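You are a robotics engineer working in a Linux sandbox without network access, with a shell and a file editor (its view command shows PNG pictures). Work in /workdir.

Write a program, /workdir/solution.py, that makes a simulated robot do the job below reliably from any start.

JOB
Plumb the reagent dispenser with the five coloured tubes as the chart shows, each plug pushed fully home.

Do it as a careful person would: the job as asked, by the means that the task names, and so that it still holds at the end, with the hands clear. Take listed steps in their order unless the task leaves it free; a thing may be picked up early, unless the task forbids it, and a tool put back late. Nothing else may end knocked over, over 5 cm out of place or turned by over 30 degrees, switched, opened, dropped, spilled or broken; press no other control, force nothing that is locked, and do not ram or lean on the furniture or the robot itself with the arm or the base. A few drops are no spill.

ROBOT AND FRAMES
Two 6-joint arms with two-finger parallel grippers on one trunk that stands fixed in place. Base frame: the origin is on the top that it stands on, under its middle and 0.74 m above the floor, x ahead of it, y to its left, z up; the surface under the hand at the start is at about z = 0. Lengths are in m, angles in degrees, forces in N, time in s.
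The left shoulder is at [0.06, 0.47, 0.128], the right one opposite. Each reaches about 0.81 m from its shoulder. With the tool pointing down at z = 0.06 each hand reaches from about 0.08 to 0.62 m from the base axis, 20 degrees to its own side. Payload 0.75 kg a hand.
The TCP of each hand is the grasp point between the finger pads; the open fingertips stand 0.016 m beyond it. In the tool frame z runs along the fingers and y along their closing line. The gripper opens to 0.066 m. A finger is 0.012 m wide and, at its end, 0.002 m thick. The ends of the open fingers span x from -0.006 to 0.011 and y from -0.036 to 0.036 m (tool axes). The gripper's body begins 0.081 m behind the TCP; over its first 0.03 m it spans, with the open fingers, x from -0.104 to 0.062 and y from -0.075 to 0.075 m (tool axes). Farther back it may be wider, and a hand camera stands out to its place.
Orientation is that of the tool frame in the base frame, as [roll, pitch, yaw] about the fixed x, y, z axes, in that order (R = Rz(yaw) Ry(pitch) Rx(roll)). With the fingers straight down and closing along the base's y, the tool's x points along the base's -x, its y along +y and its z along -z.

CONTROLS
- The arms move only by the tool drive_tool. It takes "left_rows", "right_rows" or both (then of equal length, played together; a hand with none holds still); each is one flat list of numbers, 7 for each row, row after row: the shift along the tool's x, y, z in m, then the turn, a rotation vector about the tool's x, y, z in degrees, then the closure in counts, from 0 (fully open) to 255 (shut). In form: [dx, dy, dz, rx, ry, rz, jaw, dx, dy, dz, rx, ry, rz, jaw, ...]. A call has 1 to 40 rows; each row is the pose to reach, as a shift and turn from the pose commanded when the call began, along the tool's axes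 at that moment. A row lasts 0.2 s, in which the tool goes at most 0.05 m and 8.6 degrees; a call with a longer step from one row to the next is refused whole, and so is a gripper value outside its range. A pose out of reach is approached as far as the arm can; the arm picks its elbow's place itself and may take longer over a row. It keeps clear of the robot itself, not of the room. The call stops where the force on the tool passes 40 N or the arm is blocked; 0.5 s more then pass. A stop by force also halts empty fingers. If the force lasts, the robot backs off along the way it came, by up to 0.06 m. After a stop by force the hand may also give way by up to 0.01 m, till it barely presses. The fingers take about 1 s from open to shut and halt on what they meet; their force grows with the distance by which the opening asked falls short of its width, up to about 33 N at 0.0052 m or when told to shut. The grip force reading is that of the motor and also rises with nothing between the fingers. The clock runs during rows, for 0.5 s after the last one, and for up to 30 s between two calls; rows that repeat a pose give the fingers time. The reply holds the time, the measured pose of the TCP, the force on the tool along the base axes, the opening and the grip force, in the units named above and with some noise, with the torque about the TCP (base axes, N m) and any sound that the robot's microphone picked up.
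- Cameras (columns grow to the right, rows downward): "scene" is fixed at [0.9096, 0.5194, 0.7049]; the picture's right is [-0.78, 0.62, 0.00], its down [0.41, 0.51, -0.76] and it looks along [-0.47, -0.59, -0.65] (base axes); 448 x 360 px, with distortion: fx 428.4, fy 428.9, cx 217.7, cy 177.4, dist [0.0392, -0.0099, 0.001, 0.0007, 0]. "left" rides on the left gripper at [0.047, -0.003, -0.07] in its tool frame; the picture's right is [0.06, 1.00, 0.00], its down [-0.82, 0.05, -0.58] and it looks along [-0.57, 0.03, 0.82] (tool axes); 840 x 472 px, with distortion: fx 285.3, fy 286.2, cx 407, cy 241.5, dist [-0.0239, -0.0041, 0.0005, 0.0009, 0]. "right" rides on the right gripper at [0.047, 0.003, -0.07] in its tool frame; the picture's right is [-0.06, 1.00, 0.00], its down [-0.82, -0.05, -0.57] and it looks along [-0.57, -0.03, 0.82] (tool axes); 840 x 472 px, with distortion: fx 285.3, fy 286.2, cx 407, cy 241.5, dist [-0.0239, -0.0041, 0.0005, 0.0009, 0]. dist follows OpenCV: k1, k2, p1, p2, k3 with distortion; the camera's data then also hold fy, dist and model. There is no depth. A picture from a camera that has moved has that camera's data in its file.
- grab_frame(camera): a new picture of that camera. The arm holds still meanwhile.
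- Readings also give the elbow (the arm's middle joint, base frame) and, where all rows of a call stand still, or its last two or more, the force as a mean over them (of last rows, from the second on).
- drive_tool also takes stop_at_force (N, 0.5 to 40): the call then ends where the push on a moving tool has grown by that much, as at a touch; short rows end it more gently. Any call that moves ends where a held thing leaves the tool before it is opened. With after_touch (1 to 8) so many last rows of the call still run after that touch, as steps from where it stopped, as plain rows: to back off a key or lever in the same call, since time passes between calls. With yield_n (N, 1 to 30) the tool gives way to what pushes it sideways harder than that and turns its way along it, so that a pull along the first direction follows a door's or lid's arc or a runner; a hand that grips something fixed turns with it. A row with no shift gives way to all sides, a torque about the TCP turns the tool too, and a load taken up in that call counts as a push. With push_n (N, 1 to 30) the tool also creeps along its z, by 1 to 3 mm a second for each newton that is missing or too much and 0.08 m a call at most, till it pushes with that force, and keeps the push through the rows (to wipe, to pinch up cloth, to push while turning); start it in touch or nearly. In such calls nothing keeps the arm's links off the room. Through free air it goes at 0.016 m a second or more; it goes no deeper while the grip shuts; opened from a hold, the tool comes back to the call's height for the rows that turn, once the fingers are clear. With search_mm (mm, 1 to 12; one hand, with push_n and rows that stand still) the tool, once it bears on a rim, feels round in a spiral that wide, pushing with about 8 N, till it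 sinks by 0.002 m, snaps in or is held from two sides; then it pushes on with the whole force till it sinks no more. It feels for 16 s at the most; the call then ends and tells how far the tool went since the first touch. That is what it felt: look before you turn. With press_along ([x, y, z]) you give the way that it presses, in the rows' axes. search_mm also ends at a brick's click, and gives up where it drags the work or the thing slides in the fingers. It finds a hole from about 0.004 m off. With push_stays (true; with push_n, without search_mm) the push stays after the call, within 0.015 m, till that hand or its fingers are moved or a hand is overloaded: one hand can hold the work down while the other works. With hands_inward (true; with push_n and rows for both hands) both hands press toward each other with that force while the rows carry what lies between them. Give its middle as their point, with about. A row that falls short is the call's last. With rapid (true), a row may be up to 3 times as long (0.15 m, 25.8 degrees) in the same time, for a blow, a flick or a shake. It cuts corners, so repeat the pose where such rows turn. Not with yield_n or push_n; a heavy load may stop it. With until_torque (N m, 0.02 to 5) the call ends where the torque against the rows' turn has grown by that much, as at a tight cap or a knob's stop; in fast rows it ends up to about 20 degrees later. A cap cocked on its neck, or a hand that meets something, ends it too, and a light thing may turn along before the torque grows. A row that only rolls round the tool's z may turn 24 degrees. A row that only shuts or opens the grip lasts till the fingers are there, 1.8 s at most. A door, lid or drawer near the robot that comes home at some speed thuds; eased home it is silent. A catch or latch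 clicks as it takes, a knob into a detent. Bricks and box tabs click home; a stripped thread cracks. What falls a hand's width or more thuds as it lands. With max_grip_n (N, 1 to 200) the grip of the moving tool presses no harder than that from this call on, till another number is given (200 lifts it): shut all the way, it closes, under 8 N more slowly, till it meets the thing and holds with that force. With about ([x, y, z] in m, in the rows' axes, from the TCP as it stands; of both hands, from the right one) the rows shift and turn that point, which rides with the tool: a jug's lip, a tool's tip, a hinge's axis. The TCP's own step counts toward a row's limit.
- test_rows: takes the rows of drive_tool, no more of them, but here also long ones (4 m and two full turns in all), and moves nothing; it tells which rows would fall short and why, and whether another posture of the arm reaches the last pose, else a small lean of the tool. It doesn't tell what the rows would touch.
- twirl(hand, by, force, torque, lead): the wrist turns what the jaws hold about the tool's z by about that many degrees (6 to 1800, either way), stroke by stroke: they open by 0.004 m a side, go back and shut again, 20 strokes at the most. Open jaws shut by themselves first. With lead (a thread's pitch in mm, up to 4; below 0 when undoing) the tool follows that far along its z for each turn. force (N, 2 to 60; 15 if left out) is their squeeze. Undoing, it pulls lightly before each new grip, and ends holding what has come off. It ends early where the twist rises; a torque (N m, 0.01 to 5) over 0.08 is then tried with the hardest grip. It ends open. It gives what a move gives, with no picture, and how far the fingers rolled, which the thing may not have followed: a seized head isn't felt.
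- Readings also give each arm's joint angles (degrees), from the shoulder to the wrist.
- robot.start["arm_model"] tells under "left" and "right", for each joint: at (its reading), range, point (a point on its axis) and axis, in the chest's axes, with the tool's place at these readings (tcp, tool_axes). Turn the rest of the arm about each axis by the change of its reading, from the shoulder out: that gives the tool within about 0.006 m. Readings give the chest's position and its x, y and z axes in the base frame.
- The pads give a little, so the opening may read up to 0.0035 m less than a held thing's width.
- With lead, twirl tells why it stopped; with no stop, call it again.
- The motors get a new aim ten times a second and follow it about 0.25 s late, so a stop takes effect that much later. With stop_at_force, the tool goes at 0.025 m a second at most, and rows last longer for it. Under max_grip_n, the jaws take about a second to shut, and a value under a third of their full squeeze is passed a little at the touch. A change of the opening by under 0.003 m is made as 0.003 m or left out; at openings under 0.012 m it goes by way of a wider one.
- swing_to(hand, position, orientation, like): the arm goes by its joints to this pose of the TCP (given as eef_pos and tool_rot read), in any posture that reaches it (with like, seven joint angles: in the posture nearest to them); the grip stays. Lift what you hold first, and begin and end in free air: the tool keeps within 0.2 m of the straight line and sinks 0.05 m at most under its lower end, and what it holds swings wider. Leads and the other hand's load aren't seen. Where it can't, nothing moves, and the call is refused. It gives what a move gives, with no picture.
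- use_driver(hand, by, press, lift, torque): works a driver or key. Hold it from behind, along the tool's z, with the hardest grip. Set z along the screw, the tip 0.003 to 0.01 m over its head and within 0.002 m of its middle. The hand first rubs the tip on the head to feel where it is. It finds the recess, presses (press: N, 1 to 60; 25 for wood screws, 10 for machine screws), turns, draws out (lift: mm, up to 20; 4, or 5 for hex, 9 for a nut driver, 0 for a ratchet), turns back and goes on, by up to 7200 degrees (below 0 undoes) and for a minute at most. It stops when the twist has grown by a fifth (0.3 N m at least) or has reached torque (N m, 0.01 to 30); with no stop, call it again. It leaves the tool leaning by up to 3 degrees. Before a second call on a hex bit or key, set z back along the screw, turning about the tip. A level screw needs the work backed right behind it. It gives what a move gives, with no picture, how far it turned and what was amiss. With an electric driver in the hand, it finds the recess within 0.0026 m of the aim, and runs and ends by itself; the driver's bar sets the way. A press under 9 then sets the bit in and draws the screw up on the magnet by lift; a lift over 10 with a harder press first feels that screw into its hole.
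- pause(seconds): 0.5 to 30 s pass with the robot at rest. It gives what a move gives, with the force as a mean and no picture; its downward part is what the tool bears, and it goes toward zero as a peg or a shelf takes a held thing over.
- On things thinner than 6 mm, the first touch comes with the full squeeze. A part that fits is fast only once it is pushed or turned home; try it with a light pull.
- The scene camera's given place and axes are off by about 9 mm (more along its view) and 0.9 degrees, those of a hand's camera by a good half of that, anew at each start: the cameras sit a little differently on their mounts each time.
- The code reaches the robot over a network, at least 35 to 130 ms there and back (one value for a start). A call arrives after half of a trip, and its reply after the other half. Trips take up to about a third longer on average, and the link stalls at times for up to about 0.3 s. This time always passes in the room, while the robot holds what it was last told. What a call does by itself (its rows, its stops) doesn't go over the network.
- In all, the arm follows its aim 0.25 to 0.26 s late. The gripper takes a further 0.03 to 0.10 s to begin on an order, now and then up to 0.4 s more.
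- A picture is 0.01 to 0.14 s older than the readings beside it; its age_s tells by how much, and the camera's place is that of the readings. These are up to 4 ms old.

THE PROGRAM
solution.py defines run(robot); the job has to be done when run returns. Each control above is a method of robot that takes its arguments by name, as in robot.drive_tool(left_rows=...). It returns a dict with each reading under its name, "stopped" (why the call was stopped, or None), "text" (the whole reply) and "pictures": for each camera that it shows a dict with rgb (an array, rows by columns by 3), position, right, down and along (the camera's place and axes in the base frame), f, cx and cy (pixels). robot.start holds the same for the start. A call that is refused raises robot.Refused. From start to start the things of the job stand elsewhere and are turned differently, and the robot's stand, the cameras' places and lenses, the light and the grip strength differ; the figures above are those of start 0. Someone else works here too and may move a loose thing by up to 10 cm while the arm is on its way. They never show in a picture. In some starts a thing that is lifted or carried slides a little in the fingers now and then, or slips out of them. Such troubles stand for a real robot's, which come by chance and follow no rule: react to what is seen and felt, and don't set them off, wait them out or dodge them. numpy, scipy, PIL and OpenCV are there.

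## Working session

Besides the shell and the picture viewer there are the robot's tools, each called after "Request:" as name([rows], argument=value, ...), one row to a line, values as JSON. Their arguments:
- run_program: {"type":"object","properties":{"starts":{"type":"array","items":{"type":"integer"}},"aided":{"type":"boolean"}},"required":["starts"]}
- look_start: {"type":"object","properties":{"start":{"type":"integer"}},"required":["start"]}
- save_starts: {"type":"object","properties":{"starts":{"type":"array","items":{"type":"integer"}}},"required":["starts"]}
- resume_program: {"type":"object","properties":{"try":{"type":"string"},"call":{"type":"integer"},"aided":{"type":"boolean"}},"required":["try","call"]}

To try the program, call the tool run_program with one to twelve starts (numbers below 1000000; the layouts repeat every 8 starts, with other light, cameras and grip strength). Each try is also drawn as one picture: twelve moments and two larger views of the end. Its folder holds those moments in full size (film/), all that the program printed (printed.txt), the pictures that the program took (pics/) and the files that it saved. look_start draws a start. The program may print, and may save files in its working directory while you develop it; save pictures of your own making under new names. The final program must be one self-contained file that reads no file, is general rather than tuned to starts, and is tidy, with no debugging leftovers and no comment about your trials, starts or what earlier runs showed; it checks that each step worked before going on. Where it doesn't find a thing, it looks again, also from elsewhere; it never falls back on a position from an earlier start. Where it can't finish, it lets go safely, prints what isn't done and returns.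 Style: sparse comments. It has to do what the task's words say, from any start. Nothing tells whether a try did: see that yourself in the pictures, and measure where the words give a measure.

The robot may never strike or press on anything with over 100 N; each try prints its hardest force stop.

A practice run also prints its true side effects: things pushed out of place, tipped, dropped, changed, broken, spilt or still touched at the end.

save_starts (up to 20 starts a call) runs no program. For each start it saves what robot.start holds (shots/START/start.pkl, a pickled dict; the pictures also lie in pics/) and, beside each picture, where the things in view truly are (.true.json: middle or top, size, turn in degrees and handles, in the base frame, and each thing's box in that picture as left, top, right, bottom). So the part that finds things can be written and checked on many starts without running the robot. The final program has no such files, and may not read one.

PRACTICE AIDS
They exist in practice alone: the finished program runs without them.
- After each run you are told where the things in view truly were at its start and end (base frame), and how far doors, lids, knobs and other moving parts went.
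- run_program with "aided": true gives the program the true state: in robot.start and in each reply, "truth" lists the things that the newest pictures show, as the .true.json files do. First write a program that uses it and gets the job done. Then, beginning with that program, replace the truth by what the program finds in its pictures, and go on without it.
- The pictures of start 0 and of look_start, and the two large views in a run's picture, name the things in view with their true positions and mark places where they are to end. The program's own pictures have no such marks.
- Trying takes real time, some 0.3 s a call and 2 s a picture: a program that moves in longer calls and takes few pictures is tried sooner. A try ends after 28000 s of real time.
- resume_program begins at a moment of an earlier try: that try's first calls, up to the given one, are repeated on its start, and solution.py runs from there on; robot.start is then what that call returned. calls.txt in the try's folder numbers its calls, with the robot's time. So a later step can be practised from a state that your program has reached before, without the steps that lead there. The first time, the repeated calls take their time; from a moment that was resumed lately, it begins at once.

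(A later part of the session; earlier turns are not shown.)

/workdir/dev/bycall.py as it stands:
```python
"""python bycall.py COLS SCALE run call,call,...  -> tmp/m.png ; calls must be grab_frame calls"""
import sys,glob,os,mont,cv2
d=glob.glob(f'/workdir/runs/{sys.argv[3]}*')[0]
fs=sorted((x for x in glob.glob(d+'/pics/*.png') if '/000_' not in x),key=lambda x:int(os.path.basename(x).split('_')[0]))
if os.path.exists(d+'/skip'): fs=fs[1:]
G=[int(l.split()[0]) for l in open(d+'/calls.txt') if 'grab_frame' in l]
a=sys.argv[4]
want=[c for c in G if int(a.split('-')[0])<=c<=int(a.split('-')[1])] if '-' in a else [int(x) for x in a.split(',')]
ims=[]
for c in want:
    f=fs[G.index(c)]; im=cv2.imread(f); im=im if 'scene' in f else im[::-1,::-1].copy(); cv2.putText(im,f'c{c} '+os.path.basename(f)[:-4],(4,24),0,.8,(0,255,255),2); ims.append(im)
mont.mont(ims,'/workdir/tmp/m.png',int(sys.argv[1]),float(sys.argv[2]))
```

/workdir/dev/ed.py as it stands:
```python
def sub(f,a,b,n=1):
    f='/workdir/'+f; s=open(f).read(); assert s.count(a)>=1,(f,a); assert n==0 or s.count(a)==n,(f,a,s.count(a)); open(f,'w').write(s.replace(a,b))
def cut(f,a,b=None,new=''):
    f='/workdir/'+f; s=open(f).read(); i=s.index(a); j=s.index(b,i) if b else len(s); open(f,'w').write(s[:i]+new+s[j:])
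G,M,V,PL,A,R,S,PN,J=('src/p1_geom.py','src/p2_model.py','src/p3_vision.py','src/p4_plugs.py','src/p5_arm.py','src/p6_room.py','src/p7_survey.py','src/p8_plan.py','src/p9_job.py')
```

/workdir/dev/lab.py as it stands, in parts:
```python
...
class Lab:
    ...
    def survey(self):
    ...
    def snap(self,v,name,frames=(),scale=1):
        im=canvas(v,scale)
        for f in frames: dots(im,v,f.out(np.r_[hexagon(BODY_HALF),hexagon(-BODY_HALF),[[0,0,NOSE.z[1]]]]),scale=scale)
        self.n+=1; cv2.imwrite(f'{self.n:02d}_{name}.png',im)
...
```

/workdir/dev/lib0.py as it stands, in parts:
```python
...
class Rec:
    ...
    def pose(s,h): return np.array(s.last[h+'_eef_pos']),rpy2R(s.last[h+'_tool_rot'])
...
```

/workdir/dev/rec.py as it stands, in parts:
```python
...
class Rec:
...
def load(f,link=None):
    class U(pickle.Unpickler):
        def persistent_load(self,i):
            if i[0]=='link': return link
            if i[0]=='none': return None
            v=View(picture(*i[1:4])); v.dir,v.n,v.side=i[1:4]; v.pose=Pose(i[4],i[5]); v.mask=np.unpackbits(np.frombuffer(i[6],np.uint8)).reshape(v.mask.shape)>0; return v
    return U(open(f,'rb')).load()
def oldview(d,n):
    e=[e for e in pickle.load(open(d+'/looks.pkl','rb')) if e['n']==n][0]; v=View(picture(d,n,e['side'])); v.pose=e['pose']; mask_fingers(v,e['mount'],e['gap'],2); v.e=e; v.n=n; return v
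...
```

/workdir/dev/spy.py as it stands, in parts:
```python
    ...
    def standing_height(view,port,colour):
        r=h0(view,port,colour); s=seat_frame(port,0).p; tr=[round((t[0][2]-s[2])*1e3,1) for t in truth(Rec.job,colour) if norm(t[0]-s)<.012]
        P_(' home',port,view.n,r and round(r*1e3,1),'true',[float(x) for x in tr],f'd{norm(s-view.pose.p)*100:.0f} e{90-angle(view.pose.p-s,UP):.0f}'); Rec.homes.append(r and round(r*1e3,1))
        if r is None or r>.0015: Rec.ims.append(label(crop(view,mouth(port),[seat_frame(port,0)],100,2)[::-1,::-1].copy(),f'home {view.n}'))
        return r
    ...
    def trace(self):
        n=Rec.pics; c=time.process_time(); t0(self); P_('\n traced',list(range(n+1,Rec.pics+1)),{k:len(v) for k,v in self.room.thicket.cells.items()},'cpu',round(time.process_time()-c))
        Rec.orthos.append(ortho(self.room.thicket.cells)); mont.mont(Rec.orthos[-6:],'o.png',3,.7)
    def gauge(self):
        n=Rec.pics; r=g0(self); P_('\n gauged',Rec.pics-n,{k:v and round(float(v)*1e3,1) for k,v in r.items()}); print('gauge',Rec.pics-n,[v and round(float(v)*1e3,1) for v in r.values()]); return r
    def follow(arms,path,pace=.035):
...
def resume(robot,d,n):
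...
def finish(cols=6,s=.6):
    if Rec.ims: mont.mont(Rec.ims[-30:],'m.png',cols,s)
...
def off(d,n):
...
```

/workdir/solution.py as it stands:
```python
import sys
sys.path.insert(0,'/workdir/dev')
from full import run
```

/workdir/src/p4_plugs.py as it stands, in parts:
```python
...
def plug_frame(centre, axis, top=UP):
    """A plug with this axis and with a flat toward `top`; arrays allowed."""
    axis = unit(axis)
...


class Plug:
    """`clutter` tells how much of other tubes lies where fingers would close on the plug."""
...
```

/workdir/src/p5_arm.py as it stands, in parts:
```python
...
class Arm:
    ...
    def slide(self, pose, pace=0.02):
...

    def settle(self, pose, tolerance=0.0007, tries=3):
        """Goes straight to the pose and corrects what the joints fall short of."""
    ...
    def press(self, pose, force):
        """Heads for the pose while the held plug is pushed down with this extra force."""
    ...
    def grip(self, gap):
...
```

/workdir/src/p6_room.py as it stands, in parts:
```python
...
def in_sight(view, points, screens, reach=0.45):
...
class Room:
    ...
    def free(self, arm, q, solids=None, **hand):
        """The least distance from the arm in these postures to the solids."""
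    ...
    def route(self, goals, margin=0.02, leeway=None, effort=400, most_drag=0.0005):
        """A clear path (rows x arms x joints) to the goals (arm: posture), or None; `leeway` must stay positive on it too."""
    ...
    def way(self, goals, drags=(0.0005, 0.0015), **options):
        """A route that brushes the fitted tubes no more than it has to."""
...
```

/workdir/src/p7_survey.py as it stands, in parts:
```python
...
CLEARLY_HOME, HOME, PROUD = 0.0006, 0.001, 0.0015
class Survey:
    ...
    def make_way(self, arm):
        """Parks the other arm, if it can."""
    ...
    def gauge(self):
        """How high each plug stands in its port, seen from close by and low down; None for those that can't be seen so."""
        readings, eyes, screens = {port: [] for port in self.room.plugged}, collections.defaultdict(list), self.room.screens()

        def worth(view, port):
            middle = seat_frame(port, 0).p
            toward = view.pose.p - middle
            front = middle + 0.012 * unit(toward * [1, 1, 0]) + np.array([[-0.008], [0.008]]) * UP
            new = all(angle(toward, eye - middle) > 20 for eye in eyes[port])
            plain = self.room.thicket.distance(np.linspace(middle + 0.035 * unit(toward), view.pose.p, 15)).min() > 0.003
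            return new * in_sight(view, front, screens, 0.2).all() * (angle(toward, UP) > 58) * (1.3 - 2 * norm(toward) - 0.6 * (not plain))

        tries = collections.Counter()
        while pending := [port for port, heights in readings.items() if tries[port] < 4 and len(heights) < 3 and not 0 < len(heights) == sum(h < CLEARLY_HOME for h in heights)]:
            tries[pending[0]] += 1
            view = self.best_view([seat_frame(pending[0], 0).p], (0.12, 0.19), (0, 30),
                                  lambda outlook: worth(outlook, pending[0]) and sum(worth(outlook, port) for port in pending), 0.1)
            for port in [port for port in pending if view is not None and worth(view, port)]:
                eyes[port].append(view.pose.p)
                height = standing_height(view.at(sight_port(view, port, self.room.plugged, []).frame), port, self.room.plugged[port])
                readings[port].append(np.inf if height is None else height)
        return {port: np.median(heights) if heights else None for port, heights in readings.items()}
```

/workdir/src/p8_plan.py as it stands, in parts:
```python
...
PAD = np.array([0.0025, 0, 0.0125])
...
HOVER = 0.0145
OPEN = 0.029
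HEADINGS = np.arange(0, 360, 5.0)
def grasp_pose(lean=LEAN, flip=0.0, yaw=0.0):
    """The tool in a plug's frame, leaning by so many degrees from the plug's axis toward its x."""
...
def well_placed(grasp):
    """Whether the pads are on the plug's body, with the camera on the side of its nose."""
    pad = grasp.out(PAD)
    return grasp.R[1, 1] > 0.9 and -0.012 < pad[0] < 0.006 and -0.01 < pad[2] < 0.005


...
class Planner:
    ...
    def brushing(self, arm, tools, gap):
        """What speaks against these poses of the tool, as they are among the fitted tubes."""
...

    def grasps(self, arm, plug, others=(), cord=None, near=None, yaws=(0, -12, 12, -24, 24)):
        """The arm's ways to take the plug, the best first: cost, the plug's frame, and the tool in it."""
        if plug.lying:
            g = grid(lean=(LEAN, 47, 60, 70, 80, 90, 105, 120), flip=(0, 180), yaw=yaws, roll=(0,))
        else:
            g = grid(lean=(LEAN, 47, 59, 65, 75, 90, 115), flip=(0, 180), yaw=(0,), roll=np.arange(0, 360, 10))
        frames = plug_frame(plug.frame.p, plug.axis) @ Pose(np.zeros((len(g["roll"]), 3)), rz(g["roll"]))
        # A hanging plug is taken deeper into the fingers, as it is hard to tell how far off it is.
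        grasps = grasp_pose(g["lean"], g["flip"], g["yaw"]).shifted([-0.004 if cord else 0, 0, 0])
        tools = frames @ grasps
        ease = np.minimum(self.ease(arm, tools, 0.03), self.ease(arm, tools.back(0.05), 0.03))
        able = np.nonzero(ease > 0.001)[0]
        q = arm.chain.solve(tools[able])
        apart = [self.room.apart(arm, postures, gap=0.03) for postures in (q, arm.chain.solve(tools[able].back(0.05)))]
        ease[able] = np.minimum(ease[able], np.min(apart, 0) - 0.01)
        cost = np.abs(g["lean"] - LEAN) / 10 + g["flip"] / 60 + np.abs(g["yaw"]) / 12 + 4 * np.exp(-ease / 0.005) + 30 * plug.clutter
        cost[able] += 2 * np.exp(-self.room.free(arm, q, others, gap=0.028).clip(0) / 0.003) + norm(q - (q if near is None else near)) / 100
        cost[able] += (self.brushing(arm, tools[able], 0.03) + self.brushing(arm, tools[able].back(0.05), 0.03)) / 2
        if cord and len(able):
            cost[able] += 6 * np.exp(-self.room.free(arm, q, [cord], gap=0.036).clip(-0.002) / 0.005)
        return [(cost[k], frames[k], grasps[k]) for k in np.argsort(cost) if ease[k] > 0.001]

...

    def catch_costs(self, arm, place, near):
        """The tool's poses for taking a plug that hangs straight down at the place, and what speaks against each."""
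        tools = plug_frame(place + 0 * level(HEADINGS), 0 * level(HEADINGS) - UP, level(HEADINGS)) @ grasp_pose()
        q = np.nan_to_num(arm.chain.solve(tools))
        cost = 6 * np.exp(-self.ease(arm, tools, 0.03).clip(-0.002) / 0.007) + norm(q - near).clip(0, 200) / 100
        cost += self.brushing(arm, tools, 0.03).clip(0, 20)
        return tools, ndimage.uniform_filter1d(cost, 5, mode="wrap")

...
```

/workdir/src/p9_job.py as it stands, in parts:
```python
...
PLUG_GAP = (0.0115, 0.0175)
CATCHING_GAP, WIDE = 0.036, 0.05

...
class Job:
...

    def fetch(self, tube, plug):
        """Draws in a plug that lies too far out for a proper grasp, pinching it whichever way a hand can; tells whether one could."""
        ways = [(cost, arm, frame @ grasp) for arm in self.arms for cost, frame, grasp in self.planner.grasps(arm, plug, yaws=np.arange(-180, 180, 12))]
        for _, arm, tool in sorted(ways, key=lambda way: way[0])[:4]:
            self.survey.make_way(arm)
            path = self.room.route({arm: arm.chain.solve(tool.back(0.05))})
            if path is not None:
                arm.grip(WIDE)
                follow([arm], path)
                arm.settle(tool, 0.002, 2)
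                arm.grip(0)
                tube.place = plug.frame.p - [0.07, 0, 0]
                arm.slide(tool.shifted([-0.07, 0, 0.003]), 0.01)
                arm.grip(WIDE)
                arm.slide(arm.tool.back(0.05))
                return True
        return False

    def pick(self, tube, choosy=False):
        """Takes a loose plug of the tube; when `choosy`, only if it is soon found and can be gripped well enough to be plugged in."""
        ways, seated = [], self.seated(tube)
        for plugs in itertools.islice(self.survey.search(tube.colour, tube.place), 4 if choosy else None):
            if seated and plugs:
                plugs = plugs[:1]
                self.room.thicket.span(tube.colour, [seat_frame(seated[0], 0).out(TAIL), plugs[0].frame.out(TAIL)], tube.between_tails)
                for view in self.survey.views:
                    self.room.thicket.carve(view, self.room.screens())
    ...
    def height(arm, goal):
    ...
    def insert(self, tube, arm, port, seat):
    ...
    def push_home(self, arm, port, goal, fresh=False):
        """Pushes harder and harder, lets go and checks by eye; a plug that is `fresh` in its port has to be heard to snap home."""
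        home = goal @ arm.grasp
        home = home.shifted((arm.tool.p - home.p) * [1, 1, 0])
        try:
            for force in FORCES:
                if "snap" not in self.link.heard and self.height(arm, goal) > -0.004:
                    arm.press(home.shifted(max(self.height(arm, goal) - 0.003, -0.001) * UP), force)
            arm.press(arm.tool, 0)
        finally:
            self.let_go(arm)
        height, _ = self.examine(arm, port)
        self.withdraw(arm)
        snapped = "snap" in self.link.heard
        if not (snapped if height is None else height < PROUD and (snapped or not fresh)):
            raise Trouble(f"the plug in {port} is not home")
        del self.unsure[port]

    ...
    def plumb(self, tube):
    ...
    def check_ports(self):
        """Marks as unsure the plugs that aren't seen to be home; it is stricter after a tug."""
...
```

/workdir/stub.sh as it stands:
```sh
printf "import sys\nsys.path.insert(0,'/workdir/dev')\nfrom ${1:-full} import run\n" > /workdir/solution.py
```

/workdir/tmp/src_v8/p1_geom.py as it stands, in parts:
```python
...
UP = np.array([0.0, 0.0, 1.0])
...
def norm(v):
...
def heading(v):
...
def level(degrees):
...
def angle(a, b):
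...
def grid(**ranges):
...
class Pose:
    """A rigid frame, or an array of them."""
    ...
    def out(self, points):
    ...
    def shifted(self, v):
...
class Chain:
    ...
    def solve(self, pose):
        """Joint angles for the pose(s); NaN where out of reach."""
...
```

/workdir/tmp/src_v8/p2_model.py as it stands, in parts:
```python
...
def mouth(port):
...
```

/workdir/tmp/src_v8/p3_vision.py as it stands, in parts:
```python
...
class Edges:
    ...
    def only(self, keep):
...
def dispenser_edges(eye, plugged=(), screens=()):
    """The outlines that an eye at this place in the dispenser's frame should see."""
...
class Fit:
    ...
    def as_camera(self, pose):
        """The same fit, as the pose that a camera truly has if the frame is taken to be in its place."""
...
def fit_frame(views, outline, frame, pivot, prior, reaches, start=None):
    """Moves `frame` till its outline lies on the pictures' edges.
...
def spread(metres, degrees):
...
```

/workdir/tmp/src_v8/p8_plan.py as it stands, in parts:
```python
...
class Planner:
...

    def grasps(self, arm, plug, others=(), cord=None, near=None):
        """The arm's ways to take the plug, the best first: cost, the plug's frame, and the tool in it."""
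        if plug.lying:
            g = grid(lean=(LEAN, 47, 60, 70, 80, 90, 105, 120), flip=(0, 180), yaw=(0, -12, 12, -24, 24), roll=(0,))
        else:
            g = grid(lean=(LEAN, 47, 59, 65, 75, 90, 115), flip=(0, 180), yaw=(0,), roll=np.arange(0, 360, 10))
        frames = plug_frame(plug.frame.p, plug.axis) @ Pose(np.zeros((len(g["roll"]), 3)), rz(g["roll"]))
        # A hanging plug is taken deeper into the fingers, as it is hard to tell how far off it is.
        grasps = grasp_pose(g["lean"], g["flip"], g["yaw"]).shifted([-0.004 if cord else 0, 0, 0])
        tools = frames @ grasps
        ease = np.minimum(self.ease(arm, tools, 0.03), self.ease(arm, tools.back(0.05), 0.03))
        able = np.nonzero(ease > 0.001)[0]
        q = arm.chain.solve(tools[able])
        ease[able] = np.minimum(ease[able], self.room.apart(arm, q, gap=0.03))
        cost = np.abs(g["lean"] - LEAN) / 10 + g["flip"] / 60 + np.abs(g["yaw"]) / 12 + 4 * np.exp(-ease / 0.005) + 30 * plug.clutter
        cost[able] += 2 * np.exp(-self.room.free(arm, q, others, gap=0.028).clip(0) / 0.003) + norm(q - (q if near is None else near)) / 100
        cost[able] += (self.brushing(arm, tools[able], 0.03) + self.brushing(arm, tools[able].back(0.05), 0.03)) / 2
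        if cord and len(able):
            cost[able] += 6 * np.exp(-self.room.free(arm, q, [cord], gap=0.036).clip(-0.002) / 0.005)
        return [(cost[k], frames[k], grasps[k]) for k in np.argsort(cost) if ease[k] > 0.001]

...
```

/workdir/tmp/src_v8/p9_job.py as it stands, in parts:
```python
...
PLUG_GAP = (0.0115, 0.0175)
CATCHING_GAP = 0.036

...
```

View /workdir/tmp/m.png

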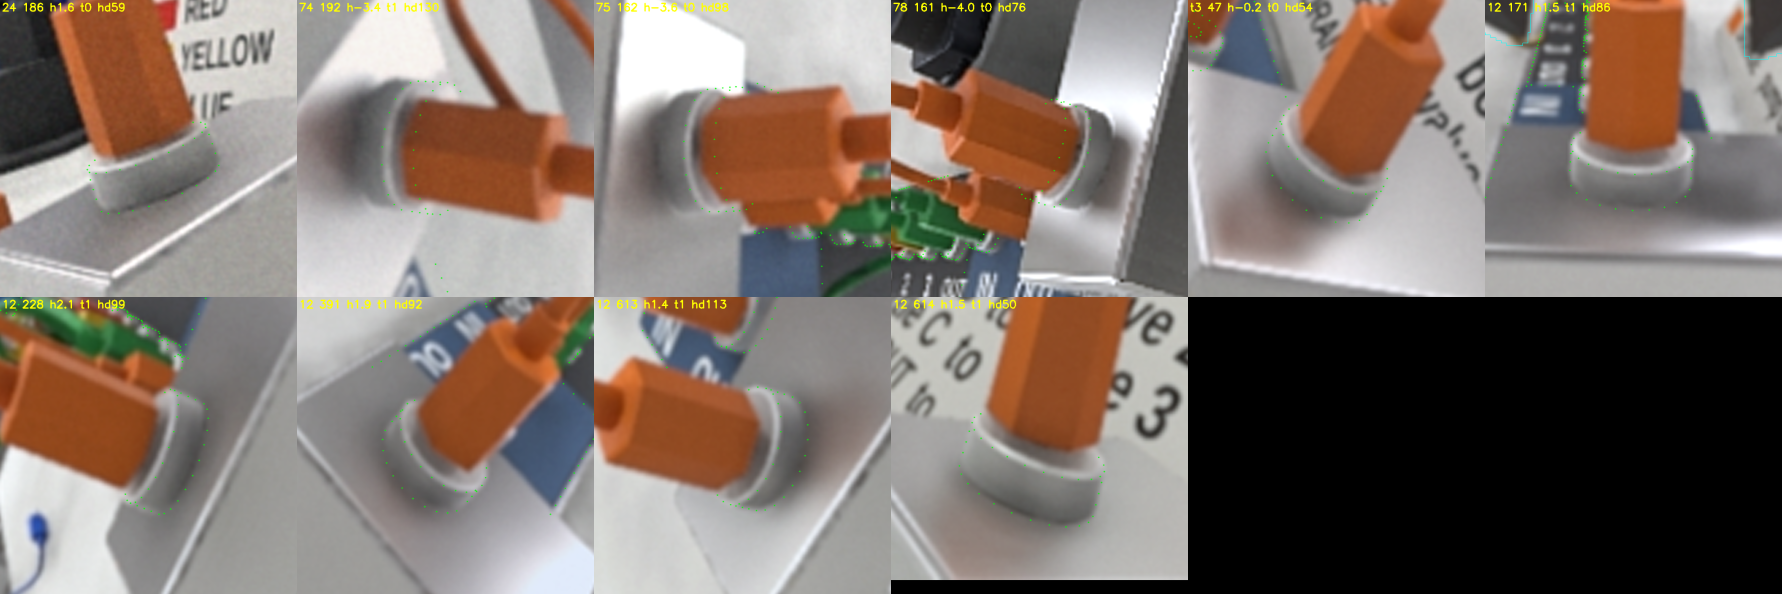

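```bash
cd /workdir/dev && cat > k27.py <<'E'
from spy import *
from multiprocessing import Pool
G=[e for e in pickle.load(open('/workdir/tmp/gauge.pkl','rb')) if e['h'] is not None]
G=[e for k,e in enumerate(G) if e['port']=='nozzle' or k%5==0]
def one(e):
    view=oldview(e['d'],e['n']); port=e['port']; plugged=e['plugged']; out=[]
    def outline(radius): return lambda eye: [g.only(norm(g.points - mouth(port)) < radius) for g in dispenser_edges(eye, plugged, [])]
    rough=fit_frame([view], outline(1.0), Pose(), view.pose.p, spread(0.002, 0.5), (10, 8, 5, 3, 2)).frame
    for dz in (0,-.004,.004):
        r=rough.shifted(dz*UP); f=fit_frame([view], outline(0.028), r, r.out(mouth(port)), spread(0.0005, 0.05), (3, 2, 2))
        h=standing_height(view.at(f.as_camera(view.pose).frame),port,e['col'])
        out.append((round(f.match,2),h and round(h*1e3,1)))
    return out,round(rough.out(mouth(port))[2]*1e3-mouth(port)[2]*1e3,1)
with Pool(4) as p: R=p.map(one,G)
for e,(o,z) in zip(G,R):
    b=int(np.argmax([x[0] for x in o]))
    if b or abs(o[0][1]-e['true'])>1.2 or o[0][0]-max(o[1][0],o[2][0])<.08: print(e['d'][-2:],e['n'],e['port'],'t',e['true'],'hd',round(heading(e['p']-mouth(e['port']))),'z',z,[(float(a),b and float(b)) for a,b in o])
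print(len(G))
E
nproc; time python k27.py
```

```text
2
12 615 nozzle t 1 hd 81 z -0.4 [(0.35, 1.8), (0.0, 5.9), (0.27, -3.3)]
t8 868 bottle A t 0 hd 179 z -0.9 [(0.27, 0.6), (0.2, 4.8), (0.22, -4.0)]
19 218 bottle A t 0 hd 160 z -1.8 [(0.38, 0.4), (0.31, 5.1), (0.23, -4.6)]
24 186 nozzle t 0 hd 59 z -0.1 [(0.34, 1.6), (0.21, 6.1), (0.05, -2.3)]
42 140 nozzle t 0 hd 31 z -1.5 [(0.33, 0.1), (0.0, 4.1), (0.27, -5.1)]
42 142 valve 2 t 2 hd -39 z 0.1 [(0.7, 0.7), (0.34, 5.7), (0.38, -3.8)]
47 30 nozzle t 0 hd 44 z -1.5 [(0.35, 0.6), (0.0, 4.4), (0.3, -4.6)]
47 149 nozzle t 0 hd 23 z -1.0 [(0.32, 0.2), (0.0, 4.2), (0.28, -4.9)]
57 29 nozzle t 0 hd 51 z -0.2 [(0.33, 0.6), (0.0, 4.2), (0.31, -4.6)]
74 192 nozzle t 1 hd 130 z 2.2 [(0.22, -3.4), (0.01, 1.2), (0.0, -3.1)]
75 162 nozzle t 0 hd 98 z 1.2 [(0.3, -3.6), (0.14, 1.4), (0.0, None)]
76 169 nozzle t 2 hd 58 z -0.8 [(0.31, 1.5), (0.01, 5.5), (0.26, -3.5)]
76 182 nozzle t 0 hd 95 z -0.7 [(0.34, 0.4), (0.0, 4.4), (0.37, -4.7)]
76 191 nozzle t 0 hd 67 z -1.8 [(0.3, 0.4), (0.0, 4.4), (0.23, -4.7)]
78 161 nozzle t 0 hd 76 z 1.6 [(0.19, -4.0), (0.12, 0.8), (0.0, None)]
78 163 bottle C t 0 hd 26 z 0.2 [(0.26, 1.3), (0.14, 4.7), (0.24, -3.6)]
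174
real	0m41.388s
user	1m19.468s
sys	0m1.092s
```

```bash
cd /workdir && python - <<'E'
import sys; sys.path.insert(0,'/workdir/dev')
from ed import *
sub(S,'''                readings[port].append(np.inf if height is None else height)
''','''                # No plug can be lower than home: such a reading has mistaken the collar's rim for its foot.
                if height is None or height > -PROUD:
                    readings[port].append(np.inf if height is None else height)
''')
sub(S,'''            return new * in_sight(view, front, screens, 0.2).all() * (angle(toward, UP) > 58) * (1.3 - 2 * norm(toward) - 0.6 * (not plain))''',
'''            along_row = abs(toward[1]) > 2 * abs(toward[0])
            return new * in_sight(view, front, screens, 0.2).all() * (angle(toward, UP) > 58) * (1.3 - 2 * norm(toward) - 0.6 * (along_row or not plain))''')
E
cat > dev/r6.py <<'E'
from spy import *
def run(robot):
    job=resume(robot,'055_start72',569); Rec.cap=569+260
    try:
        job.plumb(job.tubes[-1]); job.trace(); job.check_ports(); print(job.unsure.keys())
    except Exception: print('CAP' if Rec.calls>=Rec.cap else traceback.format_exc()[-900:])
    finish()
E
sh stub.sh r6
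```

```text
(no output)
```

Request:
resume_program(try="055_start72", call=569, aided=true)

```text
start 72: the program ran to its end; ended at 1204 s after 218 calls; force stops 1, the hardest at 40 N; side effects: none; picture: runs/056_start72/film.png
truly, at the start (base frame, m): red tube middle [0.557, -0.225, 0.005]; red plug middle [0.486, -0.119, 0.008], turned -143.0 degrees; red plug middle [0.468, -0.147, 0.007], turned 134.0 degrees; yellow tube middle [0.462, 0.119, 0.003]; yellow plug middle [0.506, 0.009, 0.007], turned -62.0 degrees; yellow plug middle [0.471, 0.001, 0.007], turned -86.0 degrees; blue tube middle [0.563, 0.24, 0.003]; blue plug middle [0.581, 0.153, 0.007], turned -86.0 degrees; blue plug middle [0.545, 0.153, 0.007], turned -86.0 degrees; green tube middle [0.56, 0.034, 0.003]; green plug middle [0.587, -0.046, 0.007], turned -82.0 degrees; green plug middle [0.551, -0.049, 0.007], turned -72.0 degrees; orange tube middle [0.555, -0.241, 0.006]; orange plug middle [0.6, -0.163, 0.008], turned 153.0 degrees; orange plug middle [0.566, -0.154, 0.008], turned 158.0 degrees; dye bottle middle [0.375, -0.225, 0.064], turned 90.0 degrees
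truly, at the end (base frame, m): red tube middle [0.394, -0.172, 0.14]; red plug middle [0.375, -0.036, 0.07], turned -88.0 degrees; red plug middle [0.375, -0.293, 0.129], turned -91.0 degrees; yellow tube middle [0.36, -0.11, 0.152]; yellow plug middle [0.375, 0.0, 0.07], turned -25.0 degrees; yellow plug middle [0.376, -0.225, 0.13], turned -145.0 degrees; blue tube middle [0.381, -0.094, 0.171]; blue plug middle [0.375, -0.073, 0.07], turned -90.0 degrees; blue plug middle [0.375, -0.156, 0.129], turned -58.0 degrees; green tube middle [0.367, 0.062, 0.091]; green plug middle [0.375, 0.036, 0.07], turned 112.0 degrees; green plug middle [0.375, 0.102, 0.082], turned 110.0 degrees; orange tube middle [0.401, 0.188, 0.12]; orange plug middle [0.375, 0.222, 0.116], turned -79.0 degrees; orange plug middle [0.375, 0.142, 0.082], turned -7.0 degrees; dye bottle middle [0.376, -0.225, 0.064], turned 90.0 degrees
<c581 the arm did not get to its pose: stopped in row 3 (right hand): the force on the tool passed its limit at 40 N (the readings are from after the stop); the commanded pose is now the measured one> @581 green tube: the arm did not get to its pose: stopped in row 3 (right hand): the force on the tool passed its limit at 40 N (the readings are from after the stop); the commanded pose is now the measured one
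gauge 10 [0.6, -0.4, -0.3, -0.1, 0.1, 0.1, 0.4, 0.7, 0.0, -0.1]
dict_keys(['nozzle', 'bottle B'])
MB 366 calls 787 cpu 41 pecks [1, 1] homes [-0.2, -0.0, -4.9, 1.0, 0.6, 0.4, -0.4, -0.1, -0.3, 0.1, -0.1, 0.1, 0.7, 0.4, 0.0, 0.2, 0.8]
```

```bash
cd /workdir/dev && cut -c1-250 ../runs/056_start72/log.txt | head -50; sed -n 570,600p ../runs/056_start72/calls.txt | cut -c1-150; python bycall.py 4 0.5 056_start72 569-610
```

```text
## call 569 t=843 cpu=1 green seated [] held [] unsure [] 
 <drag r c575 132 deepest 9> <drag r c578 2445 deepest 33> <drag r c580 3275 deepest 33> <DRIVE c581 the arm did not get to its pose: stopped in row 3 (right hand): the force on the tool passed its limit at 40 N (the readings are from after the stop)
 TROUBLE 581 the arm did not get to its pose: stopped in row 3 (right hand): the force on the tool passed its limit at 40 N (the readings are from after the stop); the commanded pose is now the measured one [([0.243, -0.103, 0.007], -30.0, 90), ([0.1

## call 581 t=868 cpu=1 green seated [] held [] unsure [] 
 <drag r c581 703 deepest 28> follow 5 [-0.  -0.1  0.7 -3.   0.3 -0. ] tilt 90
 follow 6 [ 0.4  0.2 -0.2 -0.4  0.1 -0.3] tilt 91
 <drag r c593 306 deepest 12> <drag r c596 308 deepest 12> held r 7 gap 0.0146 pad [-0.9  0.1 -0.3] lean 105.7 chg 1.0 0.2 106/0.47 T -75/105

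## call 598 t=892 cpu=3 green seated [] held ['r'] unsure [] 
 hanging want [0.11 0.06 0.1 ] at [0.098 0.076 0.103] held r [0.101 0.034 0.376] [-0.13 -0.49  0.86] tilt 20 cost 2.5 lean 53 clear 16
 follow 11 [-10.8  -2.7  14.4 -20.2  -0.6 -57.4] tilt 16
 follow 12 [-0.1  0.8 -0.1 -0.2 -0.2 -0.2] tilt 16
 follow 13 [ 0.1  0.9  0.7  0.4  0.4 -1. ] tilt 16
 held l 14 gap 0.0142 pad [-4.1  0.  -0.1] lean 52.9 chg 0.3 0.2 53/0.55 T 36/55
 held r 15 gap 0.0146 pad [-1.4 -0.  -0.7] lean 106.1 chg 0.7 0.5 106/0.50 T 45/105

## call 619 t=923 cpu=9 green seated [] held ['l', 'r'] unsure [] 
 laid r [ 0.1   -0.09   0.013] -60 dip 15

## call 627 t=940 cpu=10 green seated [] held ['l'] unsure [] 
 hanging want [0.11 0.06 0.13] at [0.166 0.038 0.138] held l [0.096 0.031 0.404] [-0.28 -0.5   0.82] tilt 19 cost 1.4 lean 59 clear 16
 follow 19 [ 1.2 -0.2  1.2 -1.8 -1.4  7.5] tilt 20
 follow 20 [-2.2 -0.3 -0.5 -0.7  2.1  1.7] tilt 18
 follow 21 [-0.   0.1  0.4  0.1 -1.4 -0.4] tilt 20
 held l 22 gap 0.014 pad [-2.5  0.  -0.9] lean 53.9 chg 1.8 1.3 55/0.56 T 53/94
 held r 23 gap 0.0144 pad [-3.7 -0.2 -0.8] lean 60.0 chg 0.6 1.0 61/0.57 T 63/94

## call 650 t=976 cpu=15 green seated [] held ['l', 'r'] unsure [] 
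 held l 24 gap 0.014 pad [-4.5 -0.   0.1] lean 52.9 chg 2.3 1.4 53/0.54 T 54
 port valve OUT hd 141 fix [-0.7 -1.1  1.  -0.4  0.2 -0.3] 40 0.7 tip [-1.  -3.3  7.7] tilt 2.0
 held l 25 gap 0.014 pad [-3.8  0.  -0.1] lean 53.1 chg 0.7 0.6 53/0.56 T 52/54
 port valve OUT hd 141 fix [-0.8 -1.1  1.1 -0.3  0.3 -0.2] 38 0.7 tip [ 0.5 -0.9  3.8] tilt 1.0
 [1N 7.5 ] [4N 6.0 ] held l 26 gap 0.0128 pad [-4.   0.2  0.1] lean 51.9 chg 0.2 1.2 51/0.59 T 51/55
 [8N 3.3 ] [11N -1.3 snap] [0N -1.2 ] home valve OUT 27 -0.2 true [-1.0] d12 e21

## call 707 t=1038 cpu=20 green seated ['valve OUT'] held ['r'] unsure [] 
 held r 28 gap 0.0144 pad [-2.8 -0.  -0.8] lean 60.9 chg 0.8 0.9 61/0.54 T 58/62
 port pump IN hd -145 fix [ 1.5  0.4  1.1 -0.1  0.2 -0.1] 30 0.6 tip [ 1.9 -0.7  4.2] tilt 1.5
 [1N 9.2 ] [4N 6.3 ] held r 29 gap 0.0144 pad [-2.9 -0.  -0.8] lean 60.8 chg 0.1 0.2 60/0.48 T 61
 [8N 3.6 ] [11N -0.8 snap] [0N -0.8 ] home pump IN 30 -0.0 true [-1.0] d12 e9
 <drag r c741 306 deepest 7>
 traced [31, 32, 33, 34, 35, 36, 37, 38] {'orange': 746, 'blue': 528, 'red': 1144, 'yellow': 1031, 'green': 644} cpu 6
 home nozzle 39 -4.9 true [-1.0] d16 e23
 home nozzle 40 1.0 true [-1.0] d14 e12
 home nozzle 41 0.6 true [-1.0] d16 e17
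 home nozzle 42 0.4 true [-1.0] d15 e30
 home pump OUT 43 -0.4 true [-1.0] d18 e24
 home pump IN 43 -0.1 true [-1.0] d15 e29
570 845.0 s drive_tool
571 845.1 s grab_frame
572 848.6 s drive_tool
573 848.7 s grab_frame
574 849.9 s drive_tool
575 858.3 s drive_tool
576 859.9 s drive_tool
577 860.9 s drive_tool
578 862.3 s drive_tool
579 864.4 s drive_tool
580 866.2 s drive_tool
581 867.5 s drive_tool
582 869.4 s swing_to
583 873.5 s drive_tool
584 874.9 s drive_tool
585 874.9 s grab_frame
586 877.0 s drive_tool
587 877.1 s grab_frame
588 878.5 s drive_tool
589 885.5 s drive_tool
590 886.3 s drive_tool
591 886.3 s grab_frame
592 887.7 s drive_tool
593 887.8 s grab_frame
594 889.1 s drive_tool
595 889.9 s drive_tool
596 891.0 s drive_tool
597 892.0 s drive_tool
598 892.1 s grab_frame
599 901.8 s drive_tool
600 903.2 s drive_toolTraceback (most recent call last):
  File "/workdir/dev/bycall.py", line 11, in <module>
    f=fs[G.index(c)]; im=cv2.imread(f); im=im if 'scene' in f else im[::-1,::-1].copy(); cv2.putText(im,f'c{c} '+os.path.basename(f)[:-4],(4,24),0,.8,(0,255,255),2); ims.append(im)
      ~~^^^^^^^^^^^^
IndexError: list index out of range
```

View /workdir/tmp/m.png

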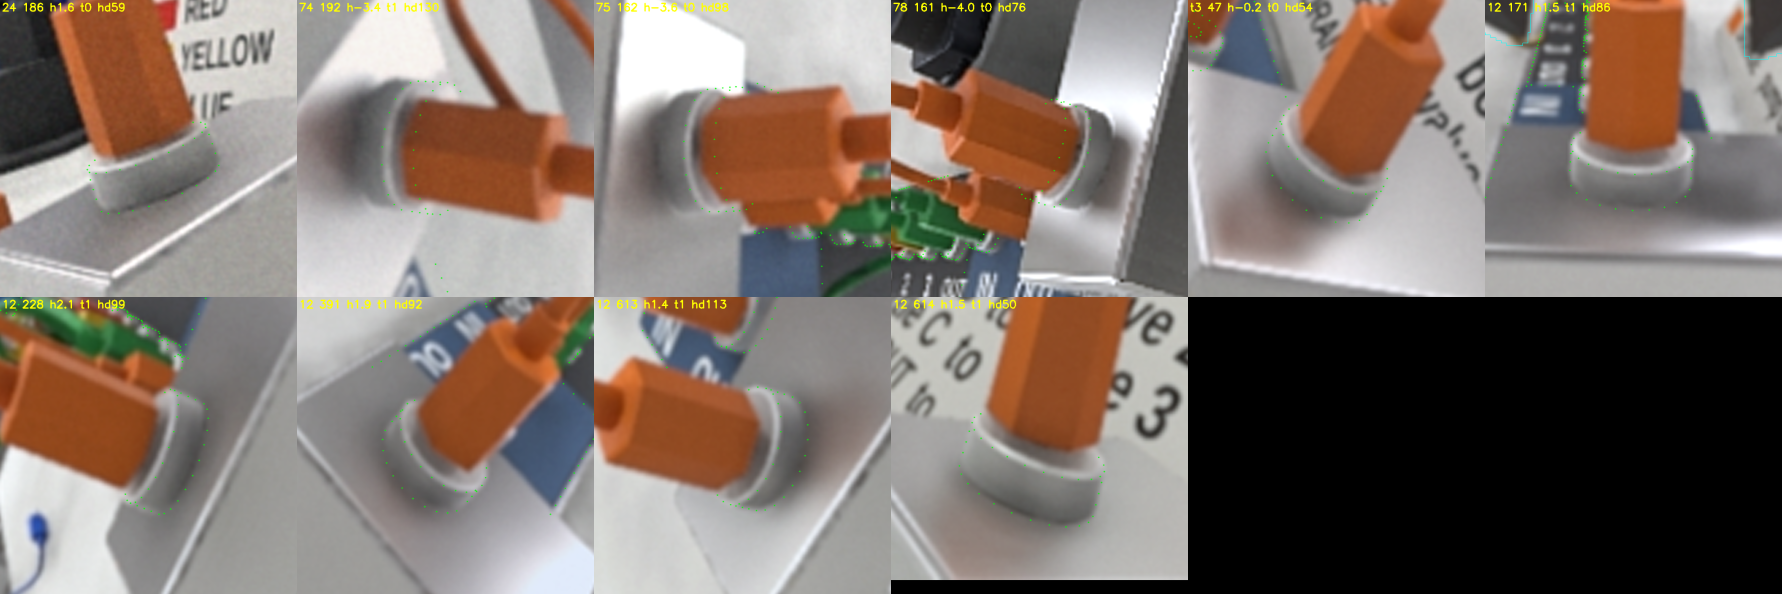

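```bash
cd /workdir && python - <<'E'
import sys; sys.path.insert(0,'/workdir/dev')
from ed import *
cut(J,'    def fetch(self, tube, plug):','    def pick(self, tube','''    def fetch(self, tube, plug):
        """Draws in a plug that lies too far out for a proper grasp, pinching it whichever way a hand can; tells whether one could."""
        for arm, start, end in self.planner.pulls(plug)[:4]:
            self.survey.make_way(arm)
            path = self.room.route({arm: arm.chain.solve(start.shifted(0.04 * UP))})
            if path is not None:
                arm.grip(WIDE)
                follow([arm], path)
                arm.settle(start, 0.002, 2)
                arm.grip(0)
                tube.place = end.out(PAD)
                arm.slide(end, 0.01)
                arm.grip(WIDE)
                arm.slide(end.shifted(0.04 * UP))
                return True
        return False

''')
sub(PN,'def grasps(self, arm, plug, others=(), cord=None, near=None, yaws=(0, -12, 12, -24, 24)):','def grasps(self, arm, plug, others=(), cord=None, near=None):')
sub(PN,'flip=(0, 180), yaw=yaws, roll=(0,))','flip=(0, 180), yaw=(0, -12, 12, -24, 24), roll=(0,))')
sub(PN,'''    def catch_costs(''','''    def pulls(self, plug):
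        """Ways to pinch a lying plug at any angle and draw it inward, the best first: the arm, and its tool before and after."""
        g = grid(lean=(47, 60, 75), flip=(0, 180), yaw=np.arange(0, 360, 12), way=(130, 155, 180, 205, 230))
        starts = plug_frame(plug.frame.p, plug.axis) @ grasp_pose(g["lean"], g["flip"], g["yaw"])
        ends, ways = starts.shifted(0.07 * level(g["way"]) + 0.003 * UP), []
        for arm in self.arms:
            stations = [tools.shifted(rise * UP) for tools in (starts, ends) for rise in (0, 0.04)]
            ease = np.min([self.ease(arm, tools, WIDE) for tools in stations], 0)
            cost = 4 * np.exp(-ease / 0.005) + np.abs(level(g["yaw"])[:, 1]) + np.abs(g["way"] - 180) / 50 + self.brushing(arm, ends, WIDE)
            ways += [(cost[k], arm, starts[k], ends[k]) for k in np.nonzero(ease > 0.003)[0]]
        return [way[1:] for way in sorted(ways, key=lambda way: way[0])]

    def catch_costs(''')
sub(J,'CATCHING_GAP, WIDE = 0.036, 0.05','CATCHING_GAP = 0.036')
sub(PN,'OPEN = 0.029','OPEN, WIDE = 0.029, 0.05')
E
cat > dev/k25.py <<'E'
from spy import *
job=off('055_start72',569); pl=job.planner
for P,h in (((.218,-.06),-68),((.233,-.052),-78),((.24,0),0),((.24,.03),90),((.22,.05),180),((.25,0.02),45)):
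    T0=time.process_time(); w=pl.pulls(Plug('green',plug_frame(np.r_[P,.007],level(h))))
    print(P,h,len(w),[(a.side[0],round(heading(s.R[:,2])),round(angle(s.R[:,2],-UP)),round(heading(e.p-s.p)),round(float(job.room.free(a,a.chain.solve(e),gap=.05,tips=False))*1e3),round(float(pl.brushing(a,e,.05)),1)) for a,s,e in w[:3]],round(time.process_time()-T0,1))
E
cd dev; python k25.py
```

```text
(0.218, -0.06) -68 73 [('r', 76, 43, -130, 18, 0.0), ('r', 76, 43, -130, 14, 0.0), ('r', 64, 30, -130, 19, 0.2)] 0.2
(0.233, -0.052) -78 48 [('r', 66, 43, -130, 18, 1.3), ('r', 54, 30, -130, 19, 0.4), ('r', 66, 43, -130, 14, 1.5)] 0.1
(0.24, 0) 0 0 [] 0.1
(0.24, 0.03) 90 0 [] 0.1
(0.22, 0.05) 180 18 [('l', -72, 43, 180, 12, 0.0), ('l', -72, 43, 180, 11, 0.0), ('l', -84, 43, 180, 11, 0.0)] 0.1
(0.25, 0.02) 45 0 [] 0.0
```

Request:
resume_program(try="055_start72", call=569, aided=true)

```text
start 72: the program ran to its end; ended at 1265 s after 226 calls; force stops 0; side effects: none; picture: runs/057_start72/film.png
truly, at the start (base frame, m): red tube middle [0.557, -0.225, 0.005]; red plug middle [0.486, -0.119, 0.008], turned -143.0 degrees; red plug middle [0.468, -0.147, 0.007], turned 134.0 degrees; yellow tube middle [0.462, 0.119, 0.003]; yellow plug middle [0.506, 0.009, 0.007], turned -62.0 degrees; yellow plug middle [0.471, 0.001, 0.007], turned -86.0 degrees; blue tube middle [0.563, 0.24, 0.003]; blue plug middle [0.581, 0.153, 0.007], turned -86.0 degrees; blue plug middle [0.545, 0.153, 0.007], turned -86.0 degrees; green tube middle [0.56, 0.034, 0.003]; green plug middle [0.587, -0.046, 0.007], turned -82.0 degrees; green plug middle [0.551, -0.049, 0.007], turned -72.0 degrees; orange tube middle [0.555, -0.241, 0.006]; orange plug middle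 [0.6, -0.163, 0.008], turned 153.0 degrees; orange plug middle [0.566, -0.154, 0.008], turned 158.0 degrees; dye bottle middle [0.375, -0.225, 0.064], turned 90.0 degrees
truly, at the end (base frame, m): red tube middle [0.394, -0.172, 0.14]; red plug middle [0.375, -0.036, 0.07], turned -88.0 degrees; red plug middle [0.375, -0.293, 0.129], turned -91.0 degrees; yellow tube middle [0.378, -0.113, 0.176]; yellow plug middle [0.375, 0.0, 0.07], turned -25.0 degrees; yellow plug middle [0.376, -0.225, 0.13], turned -146.0 degrees; blue tube middle [0.382, -0.094, 0.171]; blue plug middle [0.375, -0.073, 0.07], turned -90.0 degrees; blue plug middle [0.375, -0.156, 0.129], turned -58.0 degrees; green tube middle [0.374, 0.059, 0.09]; green plug middle [0.375, 0.036, 0.07], turned 113.0 degrees; green plug middle [0.375, 0.102, 0.082], turned 120.0 degrees; orange tube middle [0.401, 0.188, 0.12]; orange plug middle [0.375, 0.222, 0.116], turned -79.0 degrees; orange plug middle [0.375, 0.142, 0.082], turned -7.0 degrees; tubing chart middle [0.186, 0.148, 0.133], turned 81.0 degrees
@595 green tube: the fingers did not close on the plug
gauge 8 [0.4, -0.4, -0.1, 0.2, 0.2, -0.5, 0.4, 0.5, -0.4, -0.0]
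dict_keys([])
MB 374 calls 795 cpu 58 pecks [1, 1] homes [0.2, -0.3, 0.4, -0.4, -0.1, 0.2, 0.2, 0.8, -0.5, 0.5, 0.4, 0.3, -0.4, -0.0]
```

```bash
cd /workdir && grep -n "bottle B" runs/055_start72/log.txt | cut -c1-260; sed -n '/yellow seated \[.valve 3/,/traced/p' runs/055_start72/log.txt | cut -c1-220; python - <<'E'
import pickle,glob
import sys; sys.path.insert(0,'/workdir/dev')
import spy
L=pickle.load(open('/workdir/runs/055_start72/looks.pkl','rb'))
last=None
for e in L:
    if e['call']>480:
        t=[(t['name'][:3],t['centre'],t['tilt']) for t in e['truth'] if (t['name']=='yellow plug' and t['centre'][1]<-.2) or (t['name']=='dye bottle')]
        if t and t!=last: print(e['call'],t); last=t
E
```

```text
1:stacked [('orange', 'red')] [('orange', {'l': 'nozzle', 'r': 'pump OUT'}), ('blue', {'l': 'valve 1', 'r': 'bottle C'}), ('red', {'l': 'valve 2', 'r': 'bottle A'}), ('yellow', {'l': 'valve 3', 'r': 'bottle B'}), ('green', {'l': 'valve OUT', 'r': 'pump IN'})]
126: port bottle B hd -155 fix [-1.  -0.1 -0.4 -0.1  0.1 -0.1] 46 0.72 tip [-1.6 -0.2  1.8] tilt 0.1
128: [8N 5.5 ] [11N 1.9 snap] [0N 1.9 ] home bottle B 127 1.1 true [0.0] d12 e23
## call 532 t=776 cpu=122 yellow seated ['valve 3'] held ['r'] unsure [] 
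 held r 125 gap 0.0144 pad [-1.3 -0.2  4.8] lean 45.7 chg 0.4 0.4 46/0.59 T 44/48
 port bottle B hd -155 fix [-1.  -0.1 -0.4 -0.1  0.1 -0.1] 46 0.72 tip [-1.6 -0.2  1.8] tilt 0.1
 [1N 10.6 ] [4N 8.5 ] held r 126 gap 0.0144 pad [-1.1 -0.1  4.8] lean 46.0 chg 0.2 0.3 46/0.51 T 44/48
 [8N 5.5 ] [11N 1.9 snap] [0N 1.9 ] home bottle B 127 1.1 true [0.0] d12 e23

 traced [128, 129, 130, 131, 132, 133] {'orange': 708, 'blue': 570, 'red': 835, 'yellow': 819} cpu 6
516 [('yel', [0.374, -0.226, 0.159], 1), ('dye', [0.375, -0.225, 0.064], 0)]
521 [('yel', [0.375, -0.225, 0.159], 1), ('dye', [0.375, -0.225, 0.064], 0)]
527 [('yel', [0.376, -0.225, 0.16], 1), ('dye', [0.375, -0.225, 0.064], 0)]
537 [('yel', [0.373, -0.226, 0.14], 2), ('dye', [0.375, -0.225, 0.064], 0)]
542 [('yel', [0.376, -0.225, 0.136], 2), ('dye', [0.376, -0.225, 0.064], 0)]
548 [('yel', [0.376, -0.225, 0.13], 1), ('dye', [0.376, -0.225, 0.064], 0)]
558 [('yel', [0.376, -0.225, 0.13], 1)]
594 [('yel', [0.376, -0.225, 0.13], 1), ('dye', [0.376, -0.225, 0.064], 0)]
596 [('yel', [0.376, -0.225, 0.13], 1)]
604 [('yel', [0.376, -0.225, 0.13], 1), ('dye', [0.376, -0.225, 0.064], 0)]
607 [('yel', [0.376, -0.225, 0.13], 1)]
617 [('yel', [0.376, -0.225, 0.13], 1), ('dye', [0.376, -0.225, 0.064], 0)]
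619 [('yel', [0.376, -0.225, 0.13], 1)]
625 [('yel', [0.376, -0.225, 0.13], 1), ('dye', [0.376, -0.225, 0.064], 0)]
627 [('yel', [0.376, -0.225, 0.13], 1)]
646 [('yel', [0.376, -0.225, 0.13], 1), ('dye', [0.376, -0.225, 0.064], 0)]
649 [('yel', [0.376, -0.225, 0.13], 1)]
654 [('yel', [0.376, -0.225, 0.13], 1), ('dye', [0.376, -0.225, 0.064], 0)]
657 [('yel', [0.376, -0.225, 0.13], 1)]
681 [('yel', [0.376, -0.225, 0.13], 1), ('dye', [0.376, -0.225, 0.064], 0)]
683 [('yel', [0.376, -0.225, 0.13], 1)]
701 [('yel', [0.376, -0.225, 0.13], 1), ('dye', [0.376, -0.225, 0.064], 0)]
704 [('yel', [0.376, -0.225, 0.13], 1)]
707 [('yel', [0.376, -0.225, 0.13], 1), ('dye', [0.376, -0.225, 0.064], 0)]
709 [('yel', [0.376, -0.225, 0.13], 1)]
723 [('yel', [0.376, -0.225, 0.13], 1), ('dye', [0.376, -0.225, 0.064], 0)]
725 [('yel', [0.376, -0.225, 0.13], 1)]
727 [('yel', [0.376, -0.225, 0.13], 1), ('dye', [0.376, -0.225, 0.064], 0)]
730 [('yel', [0.376, -0.225, 0.13], 1)]
733 [('yel', [0.376, -0.225, 0.13], 1), ('dye', [0.376, -0.225, 0.064], 0)]
735 [('yel', [0.376, -0.225, 0.13], 1)]
750 [('yel', [0.376, -0.225, 0.13], 1), ('dye', [0.376, -0.225, 0.064], 0)]
753 [('yel', [0.376, -0.225, 0.13], 1)]
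758 [('yel', [0.376, -0.225, 0.13], 1), ('dye', [0.376, -0.225, 0.064], 0)]
761 [('yel', [0.376, -0.225, 0.13], 1)]
784 [('yel', [0.376, -0.225, 0.13], 1), ('dye', [0.376, -0.225, 0.064], 0)]
787 [('yel', [0.376, -0.225, 0.13], 1)]
```

```bash
cd /workdir && python - <<'E'
import glob,re,collections
rows=[]
for f in sorted(glob.glob('runs/0[345]*/log.txt')):
    t=open(f).read()
    for m in re.finditer(r'pad \[([^\]]+)\] lean ([\d.]+)[^\n]*\n((?: \[\d+N [^\]]*\])+) home ((?:\w+ )+?)(\d+) (\S+) true \[([^\]]+)\]',t):
        pad=[float(x) for x in m[1].split()]; tr=float(m[7]); tr=round(tr+(0.6 if abs(tr%1-.4)<.05 else 1))
        rows.append((f[5:8]+f[14:16],m[4],pad[2],float(m[2]),m[3],m[6],tr))
print(len(rows),collections.Counter(r[-1] for r in rows))
for r in rows:
    if r[-1]: print(r)
import numpy as np
print(np.percentile([r[2] for r in rows],[0,5,25,50,75,95,100]))
print([(r[2],r[3],r[5]) for r in rows if r[2]>3 and not r[-1]])
print(collections.Counter(re.findall(r'(\d+)N [^\]]*snap',r[4])[0] if 'snap' in r[4] else None for r in rows))
E
```

```text
252 Counter({0: 242, 1: 6, 5: 2, 7: 1, 6: 1})
('03112', 'nozzle ', -1.6, 49.9, ' [8N 6.4 ] [11N 5.0 ] [14N 4.9 ] [17N 4.6 ] [20N 3.8 ] [23N 2.2 ] [26N -4.8 snap] [0N -4.9 ]', '2.0', 1)
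('03216', 'nozzle ', 0.8, 43.4, ' [8N 7.1 ] [11N 7.1 ] [14N 6.9 ] [17N 6.7 ] [20N 6.2 ] [23N 5.8 ] [26N 2.0 ] [0N 2.1 ]', '7.6', 7)
('03320', 'nozzle ', -1.2, 48.1, ' [8N 6.7 ] [11N 6.4 ] [14N 6.1 ] [17N 5.6 ] [20N 5.1 ] [23N 2.6 ] [26N -4.9 ] [0N -5.0 ]', '2.1', 5)
('03324', 'nozzle ', -1.3, 47.5, ' [8N 8.1 ] [11N 7.7 ] [14N 7.2 ] [17N 6.7 ] [20N 6.4 ] [23N 5.9 ] [26N 4.0 ] [0N 4.0 ]', '7.2', 6)
('03546', 'nozzle ', -1.3, 52.8, ' [8N 0.5 snap] [0N 0.0 ]', '1.0', 1)
('04048', 'pump OUT ', -0.2, 51.1, ' [8N 3.5 ] [11N 3.4 ] [14N -1.4 snap] [0N -1.3 ]', '0.5', 1)
('04158', 'valve OUT ', -0.0, 51.5, ' [8N 4.7 ] [11N 3.9 ] [14N 0.2 snap] [0N 0.3 ]', '0.9', 1)
('05572', 'bottle B ', 4.8, 46.0, ' [8N 5.5 ] [11N 1.9 snap] [0N 1.9 ]', '1.1', 1)
('05574', 'nozzle ', 0.1, 71.4, ' [8N 0.6 snap] [0N 0.6 ]', '0.4', 1)
('05576', 'bottle B ', -1.4, 53.2, ' [8N 4.5 ] [11N 3.8 ] [14N 3.4 ] [17N -1.5 ] [20N -2.2 ] [23N -4.1 ] [26N -5.4 ] [0N -5.4 ]', '4.9', 5)
[-6.2   -3.145 -1.8   -1.2   -0.5    0.69   4.8  ]
[]
Counter({'11': 198, '14': 18, '8': 18, '17': 8, None: 4, '20': 3, '23': 2, '26': 1})
```

```bash
cd /workdir && python - <<'E'
import sys; sys.path.insert(0,'/workdir/dev')
from ed import *
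sub(J,'''                if "snap" not in self.link.heard and self.height(arm, goal) > -0.004:
                    arm.press(home.shifted(max(self.height(arm, goal) - 0.003, -0.001) * UP), force)
''','''                last = "snap" in self.link.heard
                arm.press(home.shifted(max(self.height(arm, goal) - 0.003, -0.001) * UP), force)
                if last or self.height(arm, goal) < -0.004:
                    break
''')
sub(J,'"""Pushes harder and harder, lets go and checks by eye; a plug that is `fresh` in its port has to be heard to snap home."""',
'"""Pushes ever harder till one push after the snap, lets go and checks by eye; a plug that is `fresh` in its port has to snap."""')
sub(PN,'-0.01 < pad[2] < 0.005','-0.01 < pad[2] < 0.0035')
E
sh stub.sh full; cp -r src tmp/src_v9
```

```text
(no output)
```

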